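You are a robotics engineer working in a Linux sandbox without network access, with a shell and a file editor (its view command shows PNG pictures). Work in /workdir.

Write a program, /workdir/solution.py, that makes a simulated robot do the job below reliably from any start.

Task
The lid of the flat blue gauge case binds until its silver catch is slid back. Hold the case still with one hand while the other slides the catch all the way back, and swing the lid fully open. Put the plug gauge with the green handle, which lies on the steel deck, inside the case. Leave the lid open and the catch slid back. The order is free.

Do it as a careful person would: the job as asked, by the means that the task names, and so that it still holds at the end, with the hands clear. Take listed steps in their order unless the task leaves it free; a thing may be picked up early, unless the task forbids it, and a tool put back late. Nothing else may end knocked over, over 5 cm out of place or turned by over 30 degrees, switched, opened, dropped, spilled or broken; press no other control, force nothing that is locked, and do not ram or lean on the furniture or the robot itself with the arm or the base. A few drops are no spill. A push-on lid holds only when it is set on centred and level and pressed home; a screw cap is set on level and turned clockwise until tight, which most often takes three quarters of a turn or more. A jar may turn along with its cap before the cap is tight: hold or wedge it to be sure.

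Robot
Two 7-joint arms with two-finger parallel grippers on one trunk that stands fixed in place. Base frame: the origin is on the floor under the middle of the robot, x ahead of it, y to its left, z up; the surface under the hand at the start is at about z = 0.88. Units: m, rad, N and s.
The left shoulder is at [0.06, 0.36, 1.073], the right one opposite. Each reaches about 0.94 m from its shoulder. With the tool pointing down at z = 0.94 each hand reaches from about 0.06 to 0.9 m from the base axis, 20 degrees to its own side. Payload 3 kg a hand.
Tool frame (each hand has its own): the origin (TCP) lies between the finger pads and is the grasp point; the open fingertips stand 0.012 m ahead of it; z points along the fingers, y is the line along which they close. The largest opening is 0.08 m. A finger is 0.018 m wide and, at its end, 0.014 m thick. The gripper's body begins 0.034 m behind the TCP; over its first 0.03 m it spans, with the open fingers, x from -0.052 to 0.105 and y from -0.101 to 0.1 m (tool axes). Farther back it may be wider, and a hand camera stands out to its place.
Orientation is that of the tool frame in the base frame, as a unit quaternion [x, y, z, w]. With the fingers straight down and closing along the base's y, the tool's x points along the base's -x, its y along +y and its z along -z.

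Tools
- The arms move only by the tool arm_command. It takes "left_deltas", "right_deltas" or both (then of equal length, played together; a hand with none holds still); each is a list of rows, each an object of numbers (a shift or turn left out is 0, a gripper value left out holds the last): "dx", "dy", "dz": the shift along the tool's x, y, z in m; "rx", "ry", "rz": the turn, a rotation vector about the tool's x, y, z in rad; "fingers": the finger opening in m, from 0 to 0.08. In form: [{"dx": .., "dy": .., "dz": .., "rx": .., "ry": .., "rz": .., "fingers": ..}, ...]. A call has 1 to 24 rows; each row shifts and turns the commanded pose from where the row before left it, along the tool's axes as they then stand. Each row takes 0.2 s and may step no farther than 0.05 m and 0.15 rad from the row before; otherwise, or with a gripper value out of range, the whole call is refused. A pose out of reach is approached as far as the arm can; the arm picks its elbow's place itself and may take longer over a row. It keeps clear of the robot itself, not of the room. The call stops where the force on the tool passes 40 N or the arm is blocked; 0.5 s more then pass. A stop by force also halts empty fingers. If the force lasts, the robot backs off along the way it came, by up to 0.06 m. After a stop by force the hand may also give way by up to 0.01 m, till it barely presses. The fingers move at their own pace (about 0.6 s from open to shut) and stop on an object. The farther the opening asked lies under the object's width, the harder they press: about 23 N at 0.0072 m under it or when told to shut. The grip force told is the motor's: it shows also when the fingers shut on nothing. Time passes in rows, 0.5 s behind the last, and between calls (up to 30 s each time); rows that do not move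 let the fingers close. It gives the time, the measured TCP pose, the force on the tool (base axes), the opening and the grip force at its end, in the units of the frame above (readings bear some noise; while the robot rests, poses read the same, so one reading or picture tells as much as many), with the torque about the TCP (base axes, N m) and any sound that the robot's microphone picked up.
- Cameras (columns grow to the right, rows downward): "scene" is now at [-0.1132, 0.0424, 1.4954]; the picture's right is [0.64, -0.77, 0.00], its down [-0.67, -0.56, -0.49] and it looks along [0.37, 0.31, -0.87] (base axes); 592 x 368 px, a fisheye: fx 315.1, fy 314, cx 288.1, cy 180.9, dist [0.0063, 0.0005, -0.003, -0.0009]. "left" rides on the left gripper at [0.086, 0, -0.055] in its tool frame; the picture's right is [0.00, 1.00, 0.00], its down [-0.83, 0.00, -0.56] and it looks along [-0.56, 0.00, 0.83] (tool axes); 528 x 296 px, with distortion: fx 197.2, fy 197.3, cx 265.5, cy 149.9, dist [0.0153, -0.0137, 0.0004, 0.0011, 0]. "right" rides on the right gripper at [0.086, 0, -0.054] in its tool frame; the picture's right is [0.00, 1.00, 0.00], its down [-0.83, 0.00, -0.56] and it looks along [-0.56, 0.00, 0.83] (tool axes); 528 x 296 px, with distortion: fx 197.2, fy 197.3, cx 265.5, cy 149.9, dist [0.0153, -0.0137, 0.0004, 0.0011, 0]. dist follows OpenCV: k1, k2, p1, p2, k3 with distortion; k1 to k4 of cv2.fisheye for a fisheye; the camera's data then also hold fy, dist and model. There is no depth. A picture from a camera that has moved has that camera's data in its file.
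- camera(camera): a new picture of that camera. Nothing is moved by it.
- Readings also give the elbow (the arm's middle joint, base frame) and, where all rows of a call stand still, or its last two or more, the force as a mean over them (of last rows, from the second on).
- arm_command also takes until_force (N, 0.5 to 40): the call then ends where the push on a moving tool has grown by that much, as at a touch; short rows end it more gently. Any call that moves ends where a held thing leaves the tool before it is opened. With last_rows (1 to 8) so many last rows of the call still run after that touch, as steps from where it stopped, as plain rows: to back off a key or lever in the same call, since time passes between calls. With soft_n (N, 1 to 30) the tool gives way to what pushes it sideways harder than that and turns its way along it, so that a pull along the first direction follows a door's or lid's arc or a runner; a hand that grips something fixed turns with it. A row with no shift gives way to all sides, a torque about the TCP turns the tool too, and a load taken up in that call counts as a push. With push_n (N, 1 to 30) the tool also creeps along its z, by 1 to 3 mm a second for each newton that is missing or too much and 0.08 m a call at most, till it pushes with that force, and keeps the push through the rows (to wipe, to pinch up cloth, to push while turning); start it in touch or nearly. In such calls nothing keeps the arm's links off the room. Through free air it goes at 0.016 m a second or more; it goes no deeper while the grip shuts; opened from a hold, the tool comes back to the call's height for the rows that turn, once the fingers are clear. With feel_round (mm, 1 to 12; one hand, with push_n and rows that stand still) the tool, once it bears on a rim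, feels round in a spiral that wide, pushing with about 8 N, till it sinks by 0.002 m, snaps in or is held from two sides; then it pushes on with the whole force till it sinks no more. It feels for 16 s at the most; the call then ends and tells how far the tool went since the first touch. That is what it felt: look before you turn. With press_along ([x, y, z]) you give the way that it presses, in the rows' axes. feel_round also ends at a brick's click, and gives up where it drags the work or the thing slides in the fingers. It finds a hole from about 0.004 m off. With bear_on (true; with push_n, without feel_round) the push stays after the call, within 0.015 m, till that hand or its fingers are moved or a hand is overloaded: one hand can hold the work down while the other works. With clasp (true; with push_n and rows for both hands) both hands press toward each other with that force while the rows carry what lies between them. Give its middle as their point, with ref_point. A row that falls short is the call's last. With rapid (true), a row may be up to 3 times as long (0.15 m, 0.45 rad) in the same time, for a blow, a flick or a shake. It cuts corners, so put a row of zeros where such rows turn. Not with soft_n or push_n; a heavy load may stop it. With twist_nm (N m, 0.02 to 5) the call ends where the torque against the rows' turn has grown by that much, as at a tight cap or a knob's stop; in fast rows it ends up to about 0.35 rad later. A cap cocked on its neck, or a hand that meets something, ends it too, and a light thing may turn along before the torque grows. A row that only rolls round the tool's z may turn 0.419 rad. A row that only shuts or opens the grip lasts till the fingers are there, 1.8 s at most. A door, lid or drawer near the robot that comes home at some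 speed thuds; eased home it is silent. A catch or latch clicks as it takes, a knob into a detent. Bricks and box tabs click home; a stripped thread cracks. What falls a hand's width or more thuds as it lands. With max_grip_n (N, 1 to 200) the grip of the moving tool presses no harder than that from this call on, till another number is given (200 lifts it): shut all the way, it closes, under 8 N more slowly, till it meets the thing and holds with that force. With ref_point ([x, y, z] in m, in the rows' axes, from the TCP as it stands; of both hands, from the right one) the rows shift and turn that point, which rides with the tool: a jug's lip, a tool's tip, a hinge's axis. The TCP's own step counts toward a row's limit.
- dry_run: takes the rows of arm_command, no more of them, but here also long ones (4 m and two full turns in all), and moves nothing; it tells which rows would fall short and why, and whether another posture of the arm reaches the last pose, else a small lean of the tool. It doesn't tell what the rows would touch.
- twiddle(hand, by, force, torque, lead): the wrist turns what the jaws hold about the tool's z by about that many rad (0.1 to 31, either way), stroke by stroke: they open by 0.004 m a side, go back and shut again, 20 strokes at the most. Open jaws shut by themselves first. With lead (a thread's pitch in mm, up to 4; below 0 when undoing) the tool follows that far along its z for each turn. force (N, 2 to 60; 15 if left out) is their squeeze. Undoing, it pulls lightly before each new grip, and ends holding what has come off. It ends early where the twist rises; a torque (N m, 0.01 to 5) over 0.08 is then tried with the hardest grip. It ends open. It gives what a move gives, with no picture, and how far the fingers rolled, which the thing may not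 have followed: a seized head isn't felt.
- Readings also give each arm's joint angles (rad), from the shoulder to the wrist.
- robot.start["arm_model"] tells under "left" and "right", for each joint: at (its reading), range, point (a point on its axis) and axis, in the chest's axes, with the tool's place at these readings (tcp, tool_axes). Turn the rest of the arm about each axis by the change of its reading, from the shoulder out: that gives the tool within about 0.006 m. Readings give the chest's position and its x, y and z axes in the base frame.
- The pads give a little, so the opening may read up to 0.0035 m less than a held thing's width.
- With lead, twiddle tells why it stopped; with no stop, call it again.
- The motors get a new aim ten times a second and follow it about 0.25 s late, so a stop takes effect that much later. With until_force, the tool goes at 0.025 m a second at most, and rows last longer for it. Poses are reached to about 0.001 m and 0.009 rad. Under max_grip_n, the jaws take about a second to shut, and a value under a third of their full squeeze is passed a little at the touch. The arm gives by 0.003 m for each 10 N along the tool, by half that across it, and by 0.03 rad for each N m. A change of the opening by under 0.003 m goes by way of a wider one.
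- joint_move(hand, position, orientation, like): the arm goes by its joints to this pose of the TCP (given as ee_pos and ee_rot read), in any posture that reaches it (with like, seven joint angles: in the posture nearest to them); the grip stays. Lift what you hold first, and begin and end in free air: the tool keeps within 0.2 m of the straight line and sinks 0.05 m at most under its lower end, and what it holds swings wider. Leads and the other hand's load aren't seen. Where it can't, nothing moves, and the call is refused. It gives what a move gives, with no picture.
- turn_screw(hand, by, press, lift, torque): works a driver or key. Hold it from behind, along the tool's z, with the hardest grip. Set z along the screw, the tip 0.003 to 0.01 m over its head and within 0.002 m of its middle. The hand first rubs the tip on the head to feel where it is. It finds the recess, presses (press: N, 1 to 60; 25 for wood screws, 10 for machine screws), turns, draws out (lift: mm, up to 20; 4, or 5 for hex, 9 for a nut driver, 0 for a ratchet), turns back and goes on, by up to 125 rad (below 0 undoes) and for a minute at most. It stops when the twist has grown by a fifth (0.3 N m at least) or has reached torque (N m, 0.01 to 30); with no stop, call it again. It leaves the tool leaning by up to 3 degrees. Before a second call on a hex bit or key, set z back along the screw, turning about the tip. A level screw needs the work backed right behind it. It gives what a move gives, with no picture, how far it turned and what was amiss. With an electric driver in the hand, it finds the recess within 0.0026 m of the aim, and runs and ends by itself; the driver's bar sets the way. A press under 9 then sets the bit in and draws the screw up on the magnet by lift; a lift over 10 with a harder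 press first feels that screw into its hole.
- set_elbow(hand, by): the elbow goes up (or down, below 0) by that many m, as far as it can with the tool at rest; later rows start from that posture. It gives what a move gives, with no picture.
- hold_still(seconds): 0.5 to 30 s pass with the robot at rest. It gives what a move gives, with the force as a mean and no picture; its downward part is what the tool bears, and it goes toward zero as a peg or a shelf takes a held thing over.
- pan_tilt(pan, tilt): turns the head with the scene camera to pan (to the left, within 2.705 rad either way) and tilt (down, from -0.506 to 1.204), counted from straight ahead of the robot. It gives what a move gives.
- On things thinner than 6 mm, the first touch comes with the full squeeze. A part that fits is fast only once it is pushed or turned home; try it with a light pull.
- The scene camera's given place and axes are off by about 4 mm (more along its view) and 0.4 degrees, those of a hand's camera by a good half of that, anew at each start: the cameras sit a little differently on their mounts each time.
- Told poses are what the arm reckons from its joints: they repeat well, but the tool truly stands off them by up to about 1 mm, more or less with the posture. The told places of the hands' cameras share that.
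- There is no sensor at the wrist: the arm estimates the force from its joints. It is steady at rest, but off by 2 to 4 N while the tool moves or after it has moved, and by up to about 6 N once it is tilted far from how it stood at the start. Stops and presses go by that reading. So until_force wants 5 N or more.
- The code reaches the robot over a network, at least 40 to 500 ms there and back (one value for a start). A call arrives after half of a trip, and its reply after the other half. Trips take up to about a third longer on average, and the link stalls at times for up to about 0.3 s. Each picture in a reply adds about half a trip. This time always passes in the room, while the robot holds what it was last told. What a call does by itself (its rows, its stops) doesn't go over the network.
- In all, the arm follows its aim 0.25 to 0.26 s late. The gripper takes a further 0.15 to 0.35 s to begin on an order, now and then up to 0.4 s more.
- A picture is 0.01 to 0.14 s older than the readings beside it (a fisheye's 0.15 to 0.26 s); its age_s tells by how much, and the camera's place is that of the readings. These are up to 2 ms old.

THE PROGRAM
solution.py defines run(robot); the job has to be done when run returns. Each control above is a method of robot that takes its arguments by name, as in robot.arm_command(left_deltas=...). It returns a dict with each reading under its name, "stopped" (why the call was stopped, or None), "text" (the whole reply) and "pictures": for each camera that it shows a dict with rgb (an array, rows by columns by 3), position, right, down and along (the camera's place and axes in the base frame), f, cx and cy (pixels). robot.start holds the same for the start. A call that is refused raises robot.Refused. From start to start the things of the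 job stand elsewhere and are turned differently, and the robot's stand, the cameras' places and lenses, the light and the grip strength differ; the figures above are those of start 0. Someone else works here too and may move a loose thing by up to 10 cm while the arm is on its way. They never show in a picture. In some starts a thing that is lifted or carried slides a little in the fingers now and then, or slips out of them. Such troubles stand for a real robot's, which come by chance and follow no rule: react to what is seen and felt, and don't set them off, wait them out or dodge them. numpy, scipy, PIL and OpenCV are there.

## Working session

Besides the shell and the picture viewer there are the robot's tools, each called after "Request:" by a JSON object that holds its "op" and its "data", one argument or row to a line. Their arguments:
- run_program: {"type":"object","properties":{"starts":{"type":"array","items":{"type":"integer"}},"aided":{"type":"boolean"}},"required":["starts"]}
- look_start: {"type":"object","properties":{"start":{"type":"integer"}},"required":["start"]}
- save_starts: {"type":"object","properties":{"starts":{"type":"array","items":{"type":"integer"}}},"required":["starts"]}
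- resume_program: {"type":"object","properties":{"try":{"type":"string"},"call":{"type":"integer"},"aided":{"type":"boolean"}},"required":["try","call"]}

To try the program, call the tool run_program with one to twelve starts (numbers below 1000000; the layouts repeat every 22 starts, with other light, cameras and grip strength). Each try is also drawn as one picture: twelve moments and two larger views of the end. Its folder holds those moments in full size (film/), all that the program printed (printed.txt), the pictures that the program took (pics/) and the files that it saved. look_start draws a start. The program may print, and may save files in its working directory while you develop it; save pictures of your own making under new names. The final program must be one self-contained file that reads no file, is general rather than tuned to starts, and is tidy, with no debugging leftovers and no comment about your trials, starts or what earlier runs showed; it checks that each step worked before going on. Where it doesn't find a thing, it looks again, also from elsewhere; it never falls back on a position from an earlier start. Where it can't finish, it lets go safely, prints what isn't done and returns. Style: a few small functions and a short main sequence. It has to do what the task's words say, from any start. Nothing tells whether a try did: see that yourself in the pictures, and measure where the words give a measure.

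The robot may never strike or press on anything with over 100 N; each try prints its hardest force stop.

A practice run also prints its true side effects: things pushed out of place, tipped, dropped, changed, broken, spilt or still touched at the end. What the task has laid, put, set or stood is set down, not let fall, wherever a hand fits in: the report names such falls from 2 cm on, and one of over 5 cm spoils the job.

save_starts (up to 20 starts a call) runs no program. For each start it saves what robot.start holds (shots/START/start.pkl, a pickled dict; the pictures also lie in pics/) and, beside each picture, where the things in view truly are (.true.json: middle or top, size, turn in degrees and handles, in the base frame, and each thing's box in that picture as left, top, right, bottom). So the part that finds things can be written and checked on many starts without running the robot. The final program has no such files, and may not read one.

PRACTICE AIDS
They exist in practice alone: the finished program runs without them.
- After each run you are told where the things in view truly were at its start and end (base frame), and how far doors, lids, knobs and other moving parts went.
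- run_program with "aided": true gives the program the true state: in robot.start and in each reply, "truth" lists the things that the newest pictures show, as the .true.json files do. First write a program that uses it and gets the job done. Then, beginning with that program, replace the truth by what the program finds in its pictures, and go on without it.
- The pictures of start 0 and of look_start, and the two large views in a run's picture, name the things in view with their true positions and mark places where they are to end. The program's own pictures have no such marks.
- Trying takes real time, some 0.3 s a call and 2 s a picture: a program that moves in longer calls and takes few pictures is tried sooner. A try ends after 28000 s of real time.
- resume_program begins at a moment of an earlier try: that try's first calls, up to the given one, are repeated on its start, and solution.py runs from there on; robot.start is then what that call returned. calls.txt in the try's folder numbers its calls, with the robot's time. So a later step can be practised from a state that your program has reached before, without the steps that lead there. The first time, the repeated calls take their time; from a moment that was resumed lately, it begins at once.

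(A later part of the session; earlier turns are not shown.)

```bash
cd /workdir; wc -l solution.py; python -m py_compile solution.py && echo ok; cat solution.py | head -380
```

```text
729 solution.py
ok
"""Slide the gauge case's catch back, swing its lid open and lay the green plug gauge inside.

A place is (x, y, heading). The case's heading points from its hinge to its catch, and a fourth
number is its lid's angle. The gauge's place is its handle's middle, heading for its tip.
A pose is (position, rotation matrix) of a tool, and a path is a list of poses.
"""
from itertools import permutations, product

import cv2
import numpy as np
from scipy.optimize import minimize
from scipy.spatial.distance import cdist
from scipy.spatial.transform import Rotation

UP = np.array([0.0, 0.0, 1.0])
DECK, RAIL = 0.88, 0.894        # heights of the steel deck and of the rail between it and the belt
DEPTH = 0.285                   # the deck, from its near edge to the rail
RIM, TOP = 0.908, 0.918         # heights of the case's rim and of its shut lid
HINGE, CATCH = -0.065, 0.069    # how far these lie ahead of the case's middle
TRAVEL = 0.022                  # the catch's way, to the case's right
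OPEN = np.radians(105)          # the lid's stop
TIP = 0.012                     # fingertips, ahead of the TCP
CARRY, HOVER = 0.94, 1.12       # heights of the TCP for carrying and for looking
MARGIN = 0.004                  # least room between a hand and what it passes


class Trouble(Exception):
    """A step did not work out."""


def check(condition, complaint):
    if not condition:
        raise Trouble(complaint)


# ---------------------------------------------------------------- geometry

def turn(axes, angles):
    return Rotation.from_euler(axes, angles).as_matrix()


def lattice(xs, ys, zs):
    return np.stack(np.meshgrid(xs, ys, zs, indexing="ij"), axis=-1).reshape(-1, 3)


def at(place, points):
    """Base coordinates of points given ahead of and to the left of a place, and by height."""
    return np.asarray(points) @ turn("z", place[2]).T + [place[0], place[1], 0]


def on_lid(points, angle):
    """Where points of the shut lid are once it has swung by the angle."""
    hinge = np.array([HINGE, 0, RIM])
    return (np.asarray(points) - hinge) @ turn("y", angle) + hinge


def aim(heading, lean=0.0, roll=0.0):
    """Fingers down, the hand leaning toward the heading, its camera that way but for the roll."""
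    return turn("ZYZ", [heading, lean, roll]) @ np.diag([1.0, -1.0, -1.0])


def raised(pose, height):
    return np.r_[pose[0][:2], height], pose[1]


def shifted(pose, shift):
    return pose[0] + shift, pose[1]


def backed(pose, distance):
    return shifted(pose, -distance * pose[1][:, 2])


def subdivide(path, step):
    """The path with poses put in, so that none is more than a row from the one before."""
    poses = [path[0]]
    for (p0, r0), (p1, r1) in zip(path, path[1:]):
        spin = Rotation.from_matrix(r0.T @ r1).as_rotvec()
        count = int(max(np.linalg.norm(p1 - p0) / step, np.linalg.norm(spin) / 0.14)) + 1
        poses += [(p0 + k * (p1 - p0), r0 @ Rotation.from_rotvec(k * spin).as_matrix())
                  for k in np.arange(1, count + 1) / count]
    return poses


# ---------------------------------------------------------------- seeing

BASE = lattice((-0.064, 0.0625), (-0.081, 0.081), (DECK + 0.002, RIM))
LID = lattice((-0.0635, 0.061), (-0.0805, 0.0805), (RIM, TOP - 0.002))
LABEL = lattice((-0.0555, -0.0125), (-0.074, -0.0345), TOP)
HANDLE = lattice((-0.0275, 0.0275), (-0.006, 0.006), (DECK + 0.005, DECK + 0.012))


class View:
    """A new picture, balanced on its greys, with its camera's geometry."""

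    def __init__(self, picture):
        self.picture, self.is_head = picture, picture["model"] == "fisheye"
        self.above_fingers = slice(None if self.is_head else int(picture["cy"] + 0.25 * picture["fy"]))
        rgb = cv2.GaussianBlur(picture["rgb"].astype(np.float32), (0, 0), 0.7) + 8
        tints = np.log(rgb[(rgb.min(2) > 50) & (rgb.max(2) < 255)][::9])
        tints, cast = tints - tints.mean(1, keepdims=True), np.zeros(3, np.float32)
        for _ in range(4):
            off = np.linalg.norm(tints - cast, axis=1)
            cast = np.median(tints[off <= np.quantile(off, 0.4)], axis=0)
        red, green, blue = np.moveaxis(np.log(rgb) - cast, 2, 0)
        blue = np.where(rgb[..., 2] > 250, np.maximum(blue, 2 * green - red), blue)    # overexposed
        self.light = green
        self.blue = np.clip(np.minimum(blue - red, 2 * (blue - green)), 0, 0.5)
        self.green = np.clip(green - np.maximum(red, blue), 0, 0.5)
        self.red = np.clip(red - np.maximum(green, blue) - 0.2, 0, 0.5)

    def pixels(self, points):
        camera = self.picture
        x, y, z = np.array([camera["right"], camera["down"], camera["along"]]) @ (points - camera["position"]).T
        k, radius = camera["dist"], np.hypot(x, y) + 1e-9
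        angle = np.arctan2(radius, z)
        if self.is_head:
            bent = angle * np.polyval([k[3], k[2], k[1], k[0], 1], angle ** 2)
        else:
            slope = np.tan(np.minimum(angle, 1.4))
            bent = slope * np.polyval([k[4], k[1], k[0], 1], np.minimum(slope ** 2, 2))
        return np.c_[camera["cx"] + camera["f"] * bent * x / radius, camera["cy"] + camera["fy"] * bent * y / radius]

    def sample(self, colour, place, xs, ys, height):
        """A colour's strength on a level grid about a place."""
        pixels = self.pixels(at(place, lattice(xs, ys, height))).reshape(len(xs), len(ys), 2)
        return cv2.remap(colour, np.float32(pixels), None, cv2.INTER_LINEAR)

    def blobs(self, colour, height):
        """The x and y of the points of each spot of a colour, taken to lie at a height over the bench."""
        xs, ys = np.arange(0.25, 0.85, 0.002), np.arange(-0.65, 0.85, 0.002)
        mask = self.sample(colour, (0, 0, 0), xs, ys, height) > 0.2
        _, labels, stats, _ = cv2.connectedComponentsWithStats(np.uint8(mask))
        points = np.float32(lattice(xs, ys, height)[:, :2])
        return [points[labels.ravel() == i] for i in np.flatnonzero(stats[:, cv2.CC_STAT_AREA] > 40) if i]

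    def sketch(self, patches):
        """Convex patches (corners, 1 to draw or 0 to wipe out) as this camera would show them."""
        mask = np.zeros(self.light.shape, np.uint8)
        for corners, shade in patches:
            cv2.fillConvexPoly(mask, cv2.convexHull(np.int32(16 * self.pixels(corners))), 255 * shade, cv2.LINE_AA, 4)
        return np.float32(mask) / 255

    def fit(self, colour, patches, guess, steps, blurs):
        """The place near a guess where a thing's patches best cover a colour, and how well (up to 1)."""
        steps = np.diag(steps)[np.nonzero(steps)]
        simplex = np.eye(len(steps) + 1, len(steps), -1)
        for blur in blurs:
            contrast = colour - cv2.GaussianBlur(colour, (0, 0), blur)
            best = minimize(lambda move: -np.vdot(self.sketch(patches(guess + move @ steps)), contrast), simplex[0],
                            method="Nelder-Mead", options={"initial_simplex": simplex, "xatol": 0.03, "fatol": np.inf})
            guess, steps = guess + best.x @ steps, steps / 2
        mask, colour = self.sketch(patches(guess))[self.above_fingers], colour[self.above_fingers]
        near = cv2.GaussianBlur(mask, (0, 0), 2 * blurs[-1]) > 0.01
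        return guess, np.corrcoef(mask[near], colour[near])[0, 1] if colour[near].any() else 0.0


def best_of(fits, least):
    return max([(None, least)] + fits, key=lambda fit: fit[1])[0]


def fit_case(view, guess, swing=0.0):
    """The case near a guess, and the match. Its height is left free for a hand camera's error."""
    def patches(case):
        parts = [(BASE, 1), (on_lid(LID, case[3]), 1)] + ([(LABEL, 0)] if case[3] < 0.2 else [])
        return [(at(case, corners) + case[4] * UP, shade) for corners, shade in parts]

    lift, blurs = (0.0, (10, 3)) if view.is_head else (0.01, (40, 14, 5))
    case, match = view.fit(view.blue, patches, np.r_[guess, 0], [0.02, 0.02, 0.2, swing, lift], blurs)
    return case[:4], match


def find_case(view, last):
    """The case, shut and anywhere or about as it was last seen; None if nothing blue has its shape."""
    guesses = [] if last is None else [last + [x, y, 0, 0] for x, y in product((-0.06, 0, 0.06), repeat=2)]
    for blob in view.blobs(view.blue, RIM):
        middle, size, angle = cv2.minAreaRect(blob)
        if min(size) > 0.1:
            guesses += [np.r_[middle, np.radians(angle + quarter), 0] for quarter in (0, 90, 180, 270)]
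    return best_of([fit_case(view, guess) for guess in guesses], 0.8)


def find_catch(view, case):
    """How far back the catch's dark tab stands."""
    ways = np.linspace(-0.004, TRAVEL + 0.004, 61)
    light = view.sample(view.light, case, (0.067, 0.0695, 0.072), -ways, TOP + 0.008).mean(0)
    return ways[light <= 0.7 * light.min() + 0.3 * np.median(light)].mean()


def steeliness(view, gauge):
    """How much the gauge's tip looks like round steel: striped with light, and not blue."""
    tip = np.linspace(0.035, 0.048, 10), np.linspace(-0.007, 0.007, 15), DECK + 0.008
    return view.sample(view.light, gauge, *tip).mean(0).std() - view.sample(view.blue, gauge, *tip).mean(0).min()


def find_gauge(view, rail):
    """The gauge on the deck, by its green handle; None if nothing green has its shape."""
    fits = []
    for blob in view.blobs(view.green, DECK + 0.007):
        middle, size, angle = cv2.minAreaRect(blob)
        if 0.035 < max(size) < 0.09 and min(size) < 0.035 and -0.02 < rail - middle[0] < DEPTH + 0.02:
            guess = np.r_[middle, np.radians(angle + 90 * (size[1] > size[0]))]
            fits.append(view.fit(view.green, lambda place: [(at(place, HANDLE), 1)], guess, [0.004, 0.004, 0.1], (3,)))
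    gauge = best_of(fits, 0.6)
    return None if gauge is None else max(gauge, gauge + [0, 0, np.pi], key=lambda place: steeliness(view, place))


def find_rail(view):
    """The x of the rail's near face, from the green belt behind it."""
    edges = [np.quantile(blob[:, 0], 0.01) for blob in view.blobs(view.green, RAIL) if len(blob) > 3000]
    return min((edge - 0.049 for edge in edges if edge > 0.5), default=None)


def find_panel(view):
    """The y of the control panel's side, from its red stop button at the deck's left end."""
    buttons = [blob.mean(0) for blob in view.blobs(view.red, 0.965)]
    return min((y - 0.062 for x, y in buttons if x < 0.6 and y > 0.55), default=None)


# ---------------------------------------------------------------- arms

class Arm:
    """One arm with its gripper and camera."""

    def __init__(self, robot, side):
        self.robot, self.side, self.reply = robot, side, robot.start
        self.sign = 1 if side == "left" else -1
        self.model = {key: np.array(value) for key, value in robot.start["arm_model"][side].items()}
        self.chest = np.array(robot.start["chest position"])

    def read(self, name):
        return self.reply[f"{self.side}_{name}"]

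    @property
    def pose(self):
        return np.array(self.read("ee_pos")), Rotation.from_quat(self.read("ee_rot")).as_matrix()

    def kinematics(self, joints):
        """The tool's position, rotation and Jacobian, and the joints' places."""
        model, rotation, shift, points, axes = self.model, np.eye(3), self.chest, [], []
        spins = Rotation.from_rotvec(model["axis"] * (joints - model["at"])[:, None]).as_matrix()
        for point, axis, spin in zip(model["point"], model["axis"], spins):
            points.append(rotation @ point + shift)
            axes.append(rotation @ axis)
            rotation = rotation @ spin
            shift = points[-1] - rotation @ point
        tcp = rotation @ model["tcp"] + shift
        jacobian = np.hstack([np.cross(axes, tcp - points), axes]).T
        return tcp, rotation @ model["tool_axes"].T, jacobian, np.array(points)

    def outline(self, joints):
        """Middles of balls of 0.055 m that fill the wrist, the forearm and its inward plate."""
        tcp, rotation, jacobian, points = self.kinematics(joints)
        forearm = np.linspace(points[4], points[3], 8)
        wrist = tcp - np.outer([0.13, 0.17, 0.21, 0.25], rotation[:, 2])
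        return np.vstack([wrist, forearm, forearm[:5] - 0.07 * self.sign * jacobian[3:, 5]])

    def track(self, joints, path):
        """The joint angles along a path, or None where it is out of reach."""
        angles = []
        for position, rotation in subdivide(path, 0.04):
            for _ in range(25):
                tcp, axes, jacobian, _ = self.kinematics(joints)
                error = np.r_[position - tcp, Rotation.from_matrix(rotation @ axes.T).as_rotvec()]
                if np.abs(error).max() < 1e-3:
                    break
                change = jacobian.T @ np.linalg.solve(jacobian @ jacobian.T + 1e-4 * np.eye(6), error)
                joints = joints + change / max(1, np.abs(change).max() / 0.4)
            else:
                return None
            angles.append(joints)
        return np.array(angles)

    def plan(self, path):
        """How freely the arm can follow a path (below 0: not at all), and the joint angles along it."""
        position, rotation = path[0]
        out = position - self.chest - self.model["point"][0]
        bearing = np.arctan2(out[1], out[0])
        roll = self.sign * (np.arctan2(rotation[1, 0], rotation[0, 0]) - bearing - np.pi)
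        low, high = self.model["range"].T
        best = (-1.0, None)
        for swivel in (0.0, 0.6, -0.6):
            seed = [-self.sign * bearing - swivel, 0.3, swivel, 1.8, 0, 1.5, (roll + 3.93) % (2 * np.pi) - 3.93]
            angles = self.track(np.array(seed), path)
            if angles is not None:
                stretch, bend = angles[:, 3].min() - 0.45, angles[:, 5].min() + 0.05
                ease = min((angles - low).min(), (high - angles).min(), stretch, bend, 0.5)
                best = max(best, (ease - 0.05 * abs(swivel), angles), key=lambda option: option[0])
            if best[0] > 0.45:
                break
        return best

    def command(self, rows, **options):
        self.reply = self.robot.arm_command(**{f"{self.side}_deltas": rows}, **options)
        return not self.reply["stopped"]

    def follow(self, path, step=0.04, **options):
        """Move along a path; tell whether the hand got to its end."""
        poses, rows = subdivide([self.pose] + path, step), []
        for (p0, r0), (p1, r1) in zip(poses, poses[1:]):
            delta = np.r_[r0.T @ (p1 - p0), Rotation.from_matrix(r0.T @ r1).as_rotvec()]
            rows.append(dict(zip(("dx", "dy", "dz", "rx", "ry", "rz"), delta.tolist())))
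        done = all(self.command(rows[i:i + 24], **options) for i in range(0, len(rows), 24))
        return done and np.linalg.norm(self.pose[0] - path[-1][0]) < 0.01

    def move(self, path, step=0.04):
        arrived = self.follow(path, step)
        check(arrived, self.reply["stopped"] or f"the {self.side} hand fell short")

    def ease(self, pose):
        """Go the last bit slowly, ready to stop at a touch; tell whether the way was free."""
        return self.follow([pose], 0.003, until_force=9)

    def pressing(self, force):
        """The options that make a call press straight down."""
        return {"push_n": force, "press_along": (-self.pose[1][2]).tolist()}

    def grip(self, opening):
        """Set the fingers; tell how far apart they came to rest."""
        self.command([{"fingers": opening}, {}])
        return self.read("gripper_width")

    def withdraw(self):
        """Back the hand out of its work and up into free air."""
        if self.pose[0][2] < 1.02:
            self.follow([backed(self.pose, 0.1)])
        if self.pose[0][2] < HOVER - 0.02:
            self.follow([raised(self.pose, HOVER)])

    def begin(self, path):
        """Go through free air to a path's first pose, in the posture that suits the path."""
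        ease, angles = self.plan(path)
        check(ease >= 0, f"the {self.side} arm cannot reach its work")
        self.withdraw()
        self.reply = self.robot.joint_move(hand=self.side, position=path[0][0].tolist(), like=angles[0].tolist(),
                                           orientation=Rotation.from_matrix(path[0][1]).as_quat().tolist())
        check(not self.reply["stopped"], f"the {self.side} arm was stopped on its way")

    def park(self):
        position = np.array([0.34, 0.55 * self.sign, 1.22])
        if np.linalg.norm(self.pose[0] - position) > 0.01:
            self.begin([(position, aim(np.pi + 0.5 * self.sign))])

    def look(self):
        return View(self.robot.camera(camera=self.side)["pictures"][self.side])


# ---------------------------------------------------------------- the hands' ways

SHUT_HAND = [                                               # boxes in the tool frame
    [(-0.009, -0.014, -0.005), (0.009, 0.014, TIP)],        # fingertips
    [(-0.011, -0.025, -0.034), (0.011, 0.025, -0.005)],     # fingers
    [(-0.022, -0.101, -0.11), (0.022, 0.101, -0.034)],      # body
    [(-0.052, -0.02, -0.11), (0.11, 0.02, -0.04)],          # camera and mounts
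    [(-0.05, -0.05, -0.3), (0.05, 0.05, -0.1)]]             # wrist
PICKING_HAND = SHUT_HAND + [
    [(-0.009, -0.029, -0.005), (0.009, 0.029, TIP)],        # parted fingertips
    [(-0.011, -0.04, -0.034), (0.011, 0.04, -0.005)],       # parted fingers
    [(-0.04, -0.008, 0.0), (0.04, 0.008, 0.014)]]           # gauge
MIDDLE, ENDS = [0.0125, 0, 0], [[-0.0275, 0, 0], [0.0525, 0, 0]]    # of the gauge, from its place


def obstacles(case, rail, panel):
    """Points on the case's rim, catch and open lid, on the rail and on the panel."""
    xs, ys = np.linspace(-0.063, 0.063, 15), np.linspace(-0.081, 0.081, 19)
    parts = [lattice(xs, ys[::18], RIM), lattice(xs[::14], ys, RIM), lattice((0.064, 0.074), -TRAVEL, 0.928),
             on_lid(lattice(np.r_[xs, 0.07], ys, (RIM, TOP + 0.012)), OPEN)]
    return np.vstack([at(case, np.vstack(parts)), lattice(rail, np.arange(-0.6, 0.8, 0.008), RAIL),
                      lattice(np.arange(rail - DEPTH, rail, 0.01), panel, (0.9, 0.93, 0.96))])


def is_clear(path, points, hand):
    """Whether a hand's boxes keep off the points all along a path."""
    low, high = np.swapaxes(hand, 0, 1)
    for position, rotation in subdivide(path, 0.01)[::-1]:
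        local = ((points - position) @ rotation)[:, None]
        if np.linalg.norm(local - np.clip(local, low, high), axis=2).min() < MARGIN:
            return False
    return True
```

```bash
cd /workdir; sed -n 381,760p solution.py
```

```text
def depth(points, case):
    """How far within the case's walls the outermost of the points lies."""
    local = (points - at(case, [0, 0, 0])) @ turn("z", case[2])
    return ([0.061, 0.079] - np.abs(local[..., :2])).min()


def overhead(spot, heading):
    """The pose that has the hand's camera straight above a spot."""
    rotation = aim(heading, -0.45)
    return np.r_[spot[:2], 1.21] - rotation @ [0.086, 0, -0.055], rotation


def fingertips(point, rotation):
    """The pose that puts the shut fingers' lowest edge at a point's height, their middle over it."""
    drop = np.abs(rotation[2, :2]) @ [0.009, 0.014]
    return point + drop * UP - TIP * rotation[:, 2], rotation


def hold_path(case, side):
    """Down onto the back of the lid, leaning away from the catch and, if asked, to one side."""
    touch = fingertips(at(case, [-0.038, -0.04 * side, TOP]), aim(case[2] + np.pi + 0.8 * side, 0.55, -0.8 * side))
    return [raised(touch, 1.05), touch]


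def catch_path(case, travel=0.0):
    """Parted fingers astride the catch's tab, leaning away from the case, push it to a little past its stop."""
    astride, past = (fingertips(at(case, [CATCH, -way, TOP + 0.002]), aim(case[2], 0.3))
                     for way in (travel, TRAVEL + 0.017))
    return [backed(astride, 0.11), astride, past]


def lid_path(case, roll):
    """One slanted finger pad goes under the lid's tongue, carries it up and pushes the lid home."""
    rotation = aim(case[2], 0.56, roll)
    to_tcp = -0.035 * aim(case[2], 0.56)[:, 0] - TIP * rotation[:, 2]
    swing = []
    for angle in np.linspace(0, 107, 19):
        edge = [np.interp(angle, [0, 30, 58, 75, 107], [0.0642, 0.0611, 0.06, 0.052, 0.045]), 0.003,
                np.interp(angle, [0, 30, 58], [RIM - 0.0046, RIM - 0.0012, RIM])]
        swing.append((at(case, on_lid(edge, np.radians(angle)) - [0.002, 0, 0]) + to_tcp, rotation))
    before = shifted(swing[0], 0.015 * turn("z", case[2])[:, 0])
    return [raised(before, 1.05), before] + swing


def pull_path(spot, rotation, shift):
    """Shut fingers down onto a spot of the gauge and along the deck."""
    press = fingertips(spot, rotation)
    return [raised(backed(press, 0.07), HOVER), backed(press, 0.07), backed(press, 0.04), press, shifted(press, shift)]


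def pick_path(gauge, heading):
    """Down around the gauge's middle, the hand along it and nearest to a heading, and up again."""
    pick = at(gauge, MIDDLE) + (DECK + TIP + 0.002) * UP, aim(gauge[2] + np.pi * round((heading - gauge[2]) / np.pi))
    return [raised(pick, HOVER), pick, raised(pick, CARRY)]


def lay_path(case, side):
    """Down into the case, aslant behind the red gauge, where the hand clears the open lid."""
    lay = at(case, [-0.01, 0.04 * side, DECK + TIP + 0.005]), aim(case[2] + 0.54 * side)
    return [raised(lay, CARRY), lay]


def routes(lifted, arrived, case):
    """Ways to carry the gauge: straight, over the lid, in from the front or a side, and round the lid."""
    yield []
    yield [raised(lifted, 1.06), raised(arrived, 1.06)]
    for side in (1, -1):
        for x, y in ((0.13, 0.05), (0.06, 0.12), (0.03, 0.2)):
            yield [(at(case, [x, y * side, CARRY]), arrived[1])]
        bend = [(at(case, [x, y * side, CARRY]), aim(case[2] + side * np.pi / 2))
                for x, y in ((-0.26, 0.0), (-0.23, 0.112), (-0.15, 0.143), (0.03, 0.143))]
        yield from (bend[start:] for start in range(4))


def risk(path, rail):
    """A carry's length in cm, counting for more where a fall would end badly: high up or by the deck's edges."""
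    x, _, z = np.array([position for position, _ in subdivide(path, 0.01)]).T
    outside = np.maximum(x - rail + 0.04, 3 * (rail - DEPTH + 0.05 - x))
    return np.sum(1 + 20 * (z > CARRY + 0.005) + 100 * outside.clip(0))


# ---------------------------------------------------------------- choosing

def plan_catch(arms, case):
    """Which arm holds, from which side, and which one slides, with room between their wrists."""
    options = []
    for (holder, slider), side in product(permutations(arms), (0, 1, -1)):
        hold_ease, holding = holder.plan(hold_path(case, side))
        slide_ease, sliding = slider.plan(catch_path(case))
        if min(hold_ease, slide_ease) >= 0:
            room = cdist(holder.outline(holding[-1]), np.vstack([slider.outline(q) for q in sliding])).min() - 0.11
            options.append((min(hold_ease, slide_ease, 6 * room) + room, holder, side, slider))
    check(options, "the case is out of reach of both hands together")
    return max(options, key=lambda option: option[0])[1:]


def plan_carry(arms, headings, gauge, case, walls):
    """The arm, its hand's heading and its safest path to take the gauge into the case, or None."""
    points, options, best, least = obstacles(case, *walls), [], None, np.inf
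    for heading, side in product(headings, (1, -1)):
        pick, lay = pick_path(gauge, heading), lay_path(case, side)
        paths = [pick + via + lay for via in routes(pick[-1], lay[0], case)]
        options += [(risk(path[1:], walls[0]), heading, path) for path in paths]
    for cost, heading, path in sorted(options, key=lambda option: option[0]):
        if cost < least and is_clear(path[:-1], points, PICKING_HAND):
            for arm in arms:
                ease = arm.plan(path)[0]
                if ease >= 0 and (total := cost + 300 * max(0.3 - ease, 0)) < least:
                    best, least = (arm, heading, path), total
    return best


def plan_pull(arms, gauge, case, walls):
    """The arm and the path that draw the gauge into the open or, if it is mostly in the case, off the walls."""
    points, middle = obstacles(case, *walls), at(gauge, MIDDLE)

    def merit(shift):
        end = middle + shift
        if depth(middle, case) > 0:
            room = min(depth(at(gauge, ENDS) + shift, case), 0.012)
        else:
            to_edge = end[0] - walls[0] + DEPTH - 0.02
            room = min(cdist([end[:2]], points[:, :2]).min(), *(walls - end[:2]), 2 * to_edge, 0.12)
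        return room - 0.1 * np.linalg.norm(shift) - 0.05 * np.linalg.norm(end[:2] - case[:2])

    shifts = [way * turn("z", hour * np.pi / 6)[:, 0] for hour in range(12) for way in (0.015, 0.03, 0.045, 0.06, 0.09)]
    spots = at(gauge, lattice((0, 0.02, -0.02, 0.04), (0, 0.005, -0.005, 0.009, -0.009), DECK + 0.016))
    headings = gauge[2] + np.radians([90, 270, 60, 240, 120, 300, 0, 180])
    for shift, lean, spot, heading in product(sorted(shifts, key=merit)[:-13:-1], (0, 0.5), spots, headings):
        path = pull_path(spot, aim(heading, lean), shift)
        if is_clear(path, points[points[:, 2] > RAIL], SHUT_HAND):
            for arm in arms:
                if arm.plan(path)[0] > 0.1:
                    return arm, path
    raise Trouble("no hand can get at the gauge")


# ---------------------------------------------------------------- the job

class Job:
    """The steps of the job, and what has last been seen of the case, the gauge and the walls about them."""

    def __init__(self, robot):
        self.robot, self.arms = robot, [Arm(robot, "left"), Arm(robot, "right")]
        self.case = self.gauge = self.walls = None

    def clear_hands(self):
        for arm in self.arms:
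            arm.withdraw()
        for arm in self.arms:
            arm.park()

    def look_down(self, spot):
        """A picture from straight above a spot, by the hand that gets there best."""
        ways = product(self.arms, [[overhead(spot, quarter * np.pi / 2)] for quarter in range(4)])
        arm, path = max(ways, key=lambda way: way[0].plan(way[1])[0])
        self.clear_hands()
        arm.begin(path)
        return arm.look()

    def views(self):
        """Pictures of the deck, from the head and then from the hands."""
        for pan in (0.1, 0.6, -0.4):
            self.robot.pan_tilt(pan=pan, tilt=0.85)
            yield View(self.robot.camera(camera="scene")["pictures"]["scene"])
        if self.case is not None:
            yield self.look_down(self.case)
        for y, x in product((0.1, -0.2, 0.4), (0.42, 0.56)):
            yield self.look_down([x, y])

    def survey(self):
        """Find everything afresh, looking from elsewhere for whatever is not yet found."""
        self.clear_hands()
        found = {}
        finders = {"rail": find_rail, "panel": find_panel, "case": lambda view: find_case(view, self.case),
                   "gauge": lambda view: find_gauge(view, found.get("rail", np.inf))}
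        for view in self.views():
            for name, find in finders.items():
                if name not in found and (place := find(view)) is not None:
                    found[name] = place
            if len(found) == len(finders):
                break
        self.clear_hands()
        check(len(found) == len(finders), "not found: " + ", ".join(finders.keys() - found.keys()))
        self.case, self.gauge, self.walls = found["case"], found["gauge"], np.array([found["rail"], found["panel"]])

    def see_case(self, view):
        """Correct the case's place from a close view."""
        case, match = fit_case(view, self.case)
        check(match > 0.55 and np.linalg.norm(case[:2] - self.case[:2]) < 0.035, "the case is not where it was")
        self.case = case
        return view

    def see_gauge(self, view, within=0.05):
        """Correct the gauge's place from a close view, and the walls', which were seen along with it."""
        gauge = find_gauge(view, self.walls[0])
        check(gauge is not None and np.linalg.norm(gauge[:2] - self.gauge[:2]) < within, "the gauge has moved")
        self.walls += gauge[:2] - self.gauge[:2]
        self.gauge = gauge

    def inspect(self):
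        """Look at the gauge, and the case if it is near, from above; tell how deep in the case the gauge lies."""
        view = self.look_down(self.gauge)
        self.see_gauge(view)
        if depth(at(self.gauge, MIDDLE), self.case) > -0.09:
            self.see_case(view)
        return depth(at(self.gauge, ENDS), self.case)

    def hold_case(self, arm, side):
        """Press the case onto the deck with shut fingers, and keep pressing."""
        arm.grip(0)
        arm.begin(hold_path(self.case, side))
        self.see_case(arm.look())
        arm.move([raised(hold_path(self.case, side)[1], 0.98)])
        self.see_case(arm.look())
        touch = hold_path(self.case, side)[1]
        arm.move([shifted(touch, 0.015 * UP)])
        arm.ease(touch)
        arm.command([{}] * 6, bear_on=True, **arm.pressing(18))
        check(abs(arm.pose[0][2] - touch[0][2]) < 0.012 and arm.read("force")[2] > 9, "the case is not held")

    def slide_catch(self):
        """One hand holds the case while the other pushes the catch to its stop."""
        holder, side, slider = plan_catch(self.arms, self.case)
        self.hold_case(holder, side)
        slider.grip(0.025)
        slider.begin(catch_path(self.case))
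        view = self.see_case(slider.look())
        hover, astride, past = catch_path(self.case, find_catch(view, self.case))
        slider.move([backed(astride, 0.02)])
        check(slider.ease(astride), "something is in the way at the catch")
        slider.follow([past], 0.0019, until_force=9)
        slider.grip(0.04)
        slider.move([backed(slider.pose, 0.04), hover])
        view = self.see_case(slider.look())
        check(find_catch(view, self.case) > TRAVEL - 0.002, "the catch is not all the way back")

    def pull_gauge(self):
        """Draw the gauge out of a tight spot under the fingertips."""
        self.inspect()
        arm, (*approach, press, end) = plan_pull(self.arms, self.gauge, self.case, self.walls)
        self.clear_hands()
        arm.grip(0)
        arm.begin(approach + [press, end])
        arm.move(approach[1:])
        arm.ease(press)
        arm.command([{}] * 3, **arm.pressing(8))
        check(arm.pose[0][2] > press[0][2] - 0.009, "the fingertips missed the gauge")
        arm.follow([shifted(arm.pose, end[0] - press[0])], 0.005, **arm.pressing(8))

    def find_way(self, arms, headings):
        """A plan to take the gauge into the open case; where there is none, the gauge is drawn out instead."""
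        plan = plan_carry(arms, headings, self.gauge, self.case, self.walls)
        if not plan:
            self.pull_gauge()
        check(plan, "the gauge lay in a tight spot")
        return plan

    def free_gauge(self):
        """Make sure that some hand can take the gauge once the lid stands open."""
        return self.find_way(self.arms, self.gauge[2] + np.array([0, np.pi]))

    def open_lid(self):
        """Lift the lid by its tongue and swing it back to its stop."""
        arm, roll = max(product(self.arms, (np.pi / 2, -np.pi / 2)),
                        key=lambda way: way[0].plan(lid_path(self.case, way[1]))[0])
        arm.grip(0.07)
        arm.begin(lid_path(self.case, roll))
        self.see_case(arm.look())
        arm.move([raised(lid_path(self.case, roll)[1], 0.975)])
        self.see_case(arm.look())
        _, before, under, *swing = lid_path(self.case, roll)
        arm.move([shifted(before, 0.012 * UP)])
        check(arm.ease(before), "something is in the way before the lid")
        arm.move([under], 0.004)
        self.case[3] = OPEN
        arm.move(swing)
        clear = shifted(swing[-1], 0.012 * turn("z", self.case[2])[:, 0])
        arm.move([clear], 0.003)
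        arm.move([backed(clear, 0.07)])
        case, match = fit_case(arm.look(), self.case, swing=0.2)
        check(match > 0.72 and abs(case[3] - OPEN) < 0.07, "the lid is not fully open")

    def grasp_gauge(self):
        """Take the gauge by its middle; tell the arm and the path on into the case."""
        arm, heading, path = self.free_gauge()
        self.see_case(self.look_down(self.case))
        self.clear_hands()
        arm.grip(0.03)
        arm.begin(path)
        for height, within in ((CARRY, 0.05), (0.92, 0.01)):
            self.see_gauge(arm.look(), within)
            _, pick, *carry = self.find_way([arm], [heading])[-1]
            arm.move([raised(pick, arm.pose[0][2]), raised(pick, height)])
        if not arm.ease(pick):
            self.pull_gauge()
            raise Trouble("the fingers did not get down around the gauge")
        check(0.008 < arm.grip(0) < 0.018, "the fingers missed the gauge")
        return arm, pick, carry

    def carry_gauge(self):
        """Lay the gauge in the case; whatever happens, let go of it only when it is down."""
        arm, pick, (*carry, lay) = self.grasp_gauge()
        try:
            arm.move(carry, 0.02)
            arm.move([raised(lay, 0.928)])
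            arm.ease(lay)
            if arm.pose[0][2] > lay[0][2] + 0.011:
                arm.move(carry[::-1], 0.02)
                raise Trouble("the gauge did not go down into the case")
        finally:
            if arm.read("gripper_width") > 0.005 and arm.pose[0][2] > lay[0][2] + 0.011:
                arm.ease(raised(arm.pose, pick[0][2]))
            arm.grip(0.02)
        self.gauge[:2] = lay[0][:2]

    def stow_gauge(self):
        """Get the gauge into the open case from wherever it lies, and see that it is wholly inside."""
        if self.case[3] < OPEN:
            self.open_lid()
        if depth(at(self.gauge, MIDDLE), self.case) < -0.04 or self.inspect() < 0.003:
            if depth(at(self.gauge, MIDDLE), self.case) > 0:
                self.pull_gauge()
            else:
                self.carry_gauge()
            check(self.inspect() >= 0.003, "the gauge does not lie wholly in the case")

    def attempt(self, *actions):
        """Do the actions in turn, afresh if one goes wrong; tell whether they are done."""
        for _ in range(10):
            try:
                for action in actions:
                    action()
                return True
            except (Trouble, self.robot.Refused) as trouble:
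                print(f"{action.__name__}: {trouble}")
        return False


def run(robot):
    job = Job(robot)
    steps = [job.slide_catch, job.free_gauge, job.open_lid, job.stow_gauge]
    while steps and job.attempt(job.survey, steps[0]):
        steps.pop(0)
    if not job.attempt(job.clear_hands):
        steps.append(job.clear_hands)
    undone = ", ".join(step.__name__.replace("_", " ") for step in steps)
    print(f"Not done: {undone}." if undone else "Done.")
```

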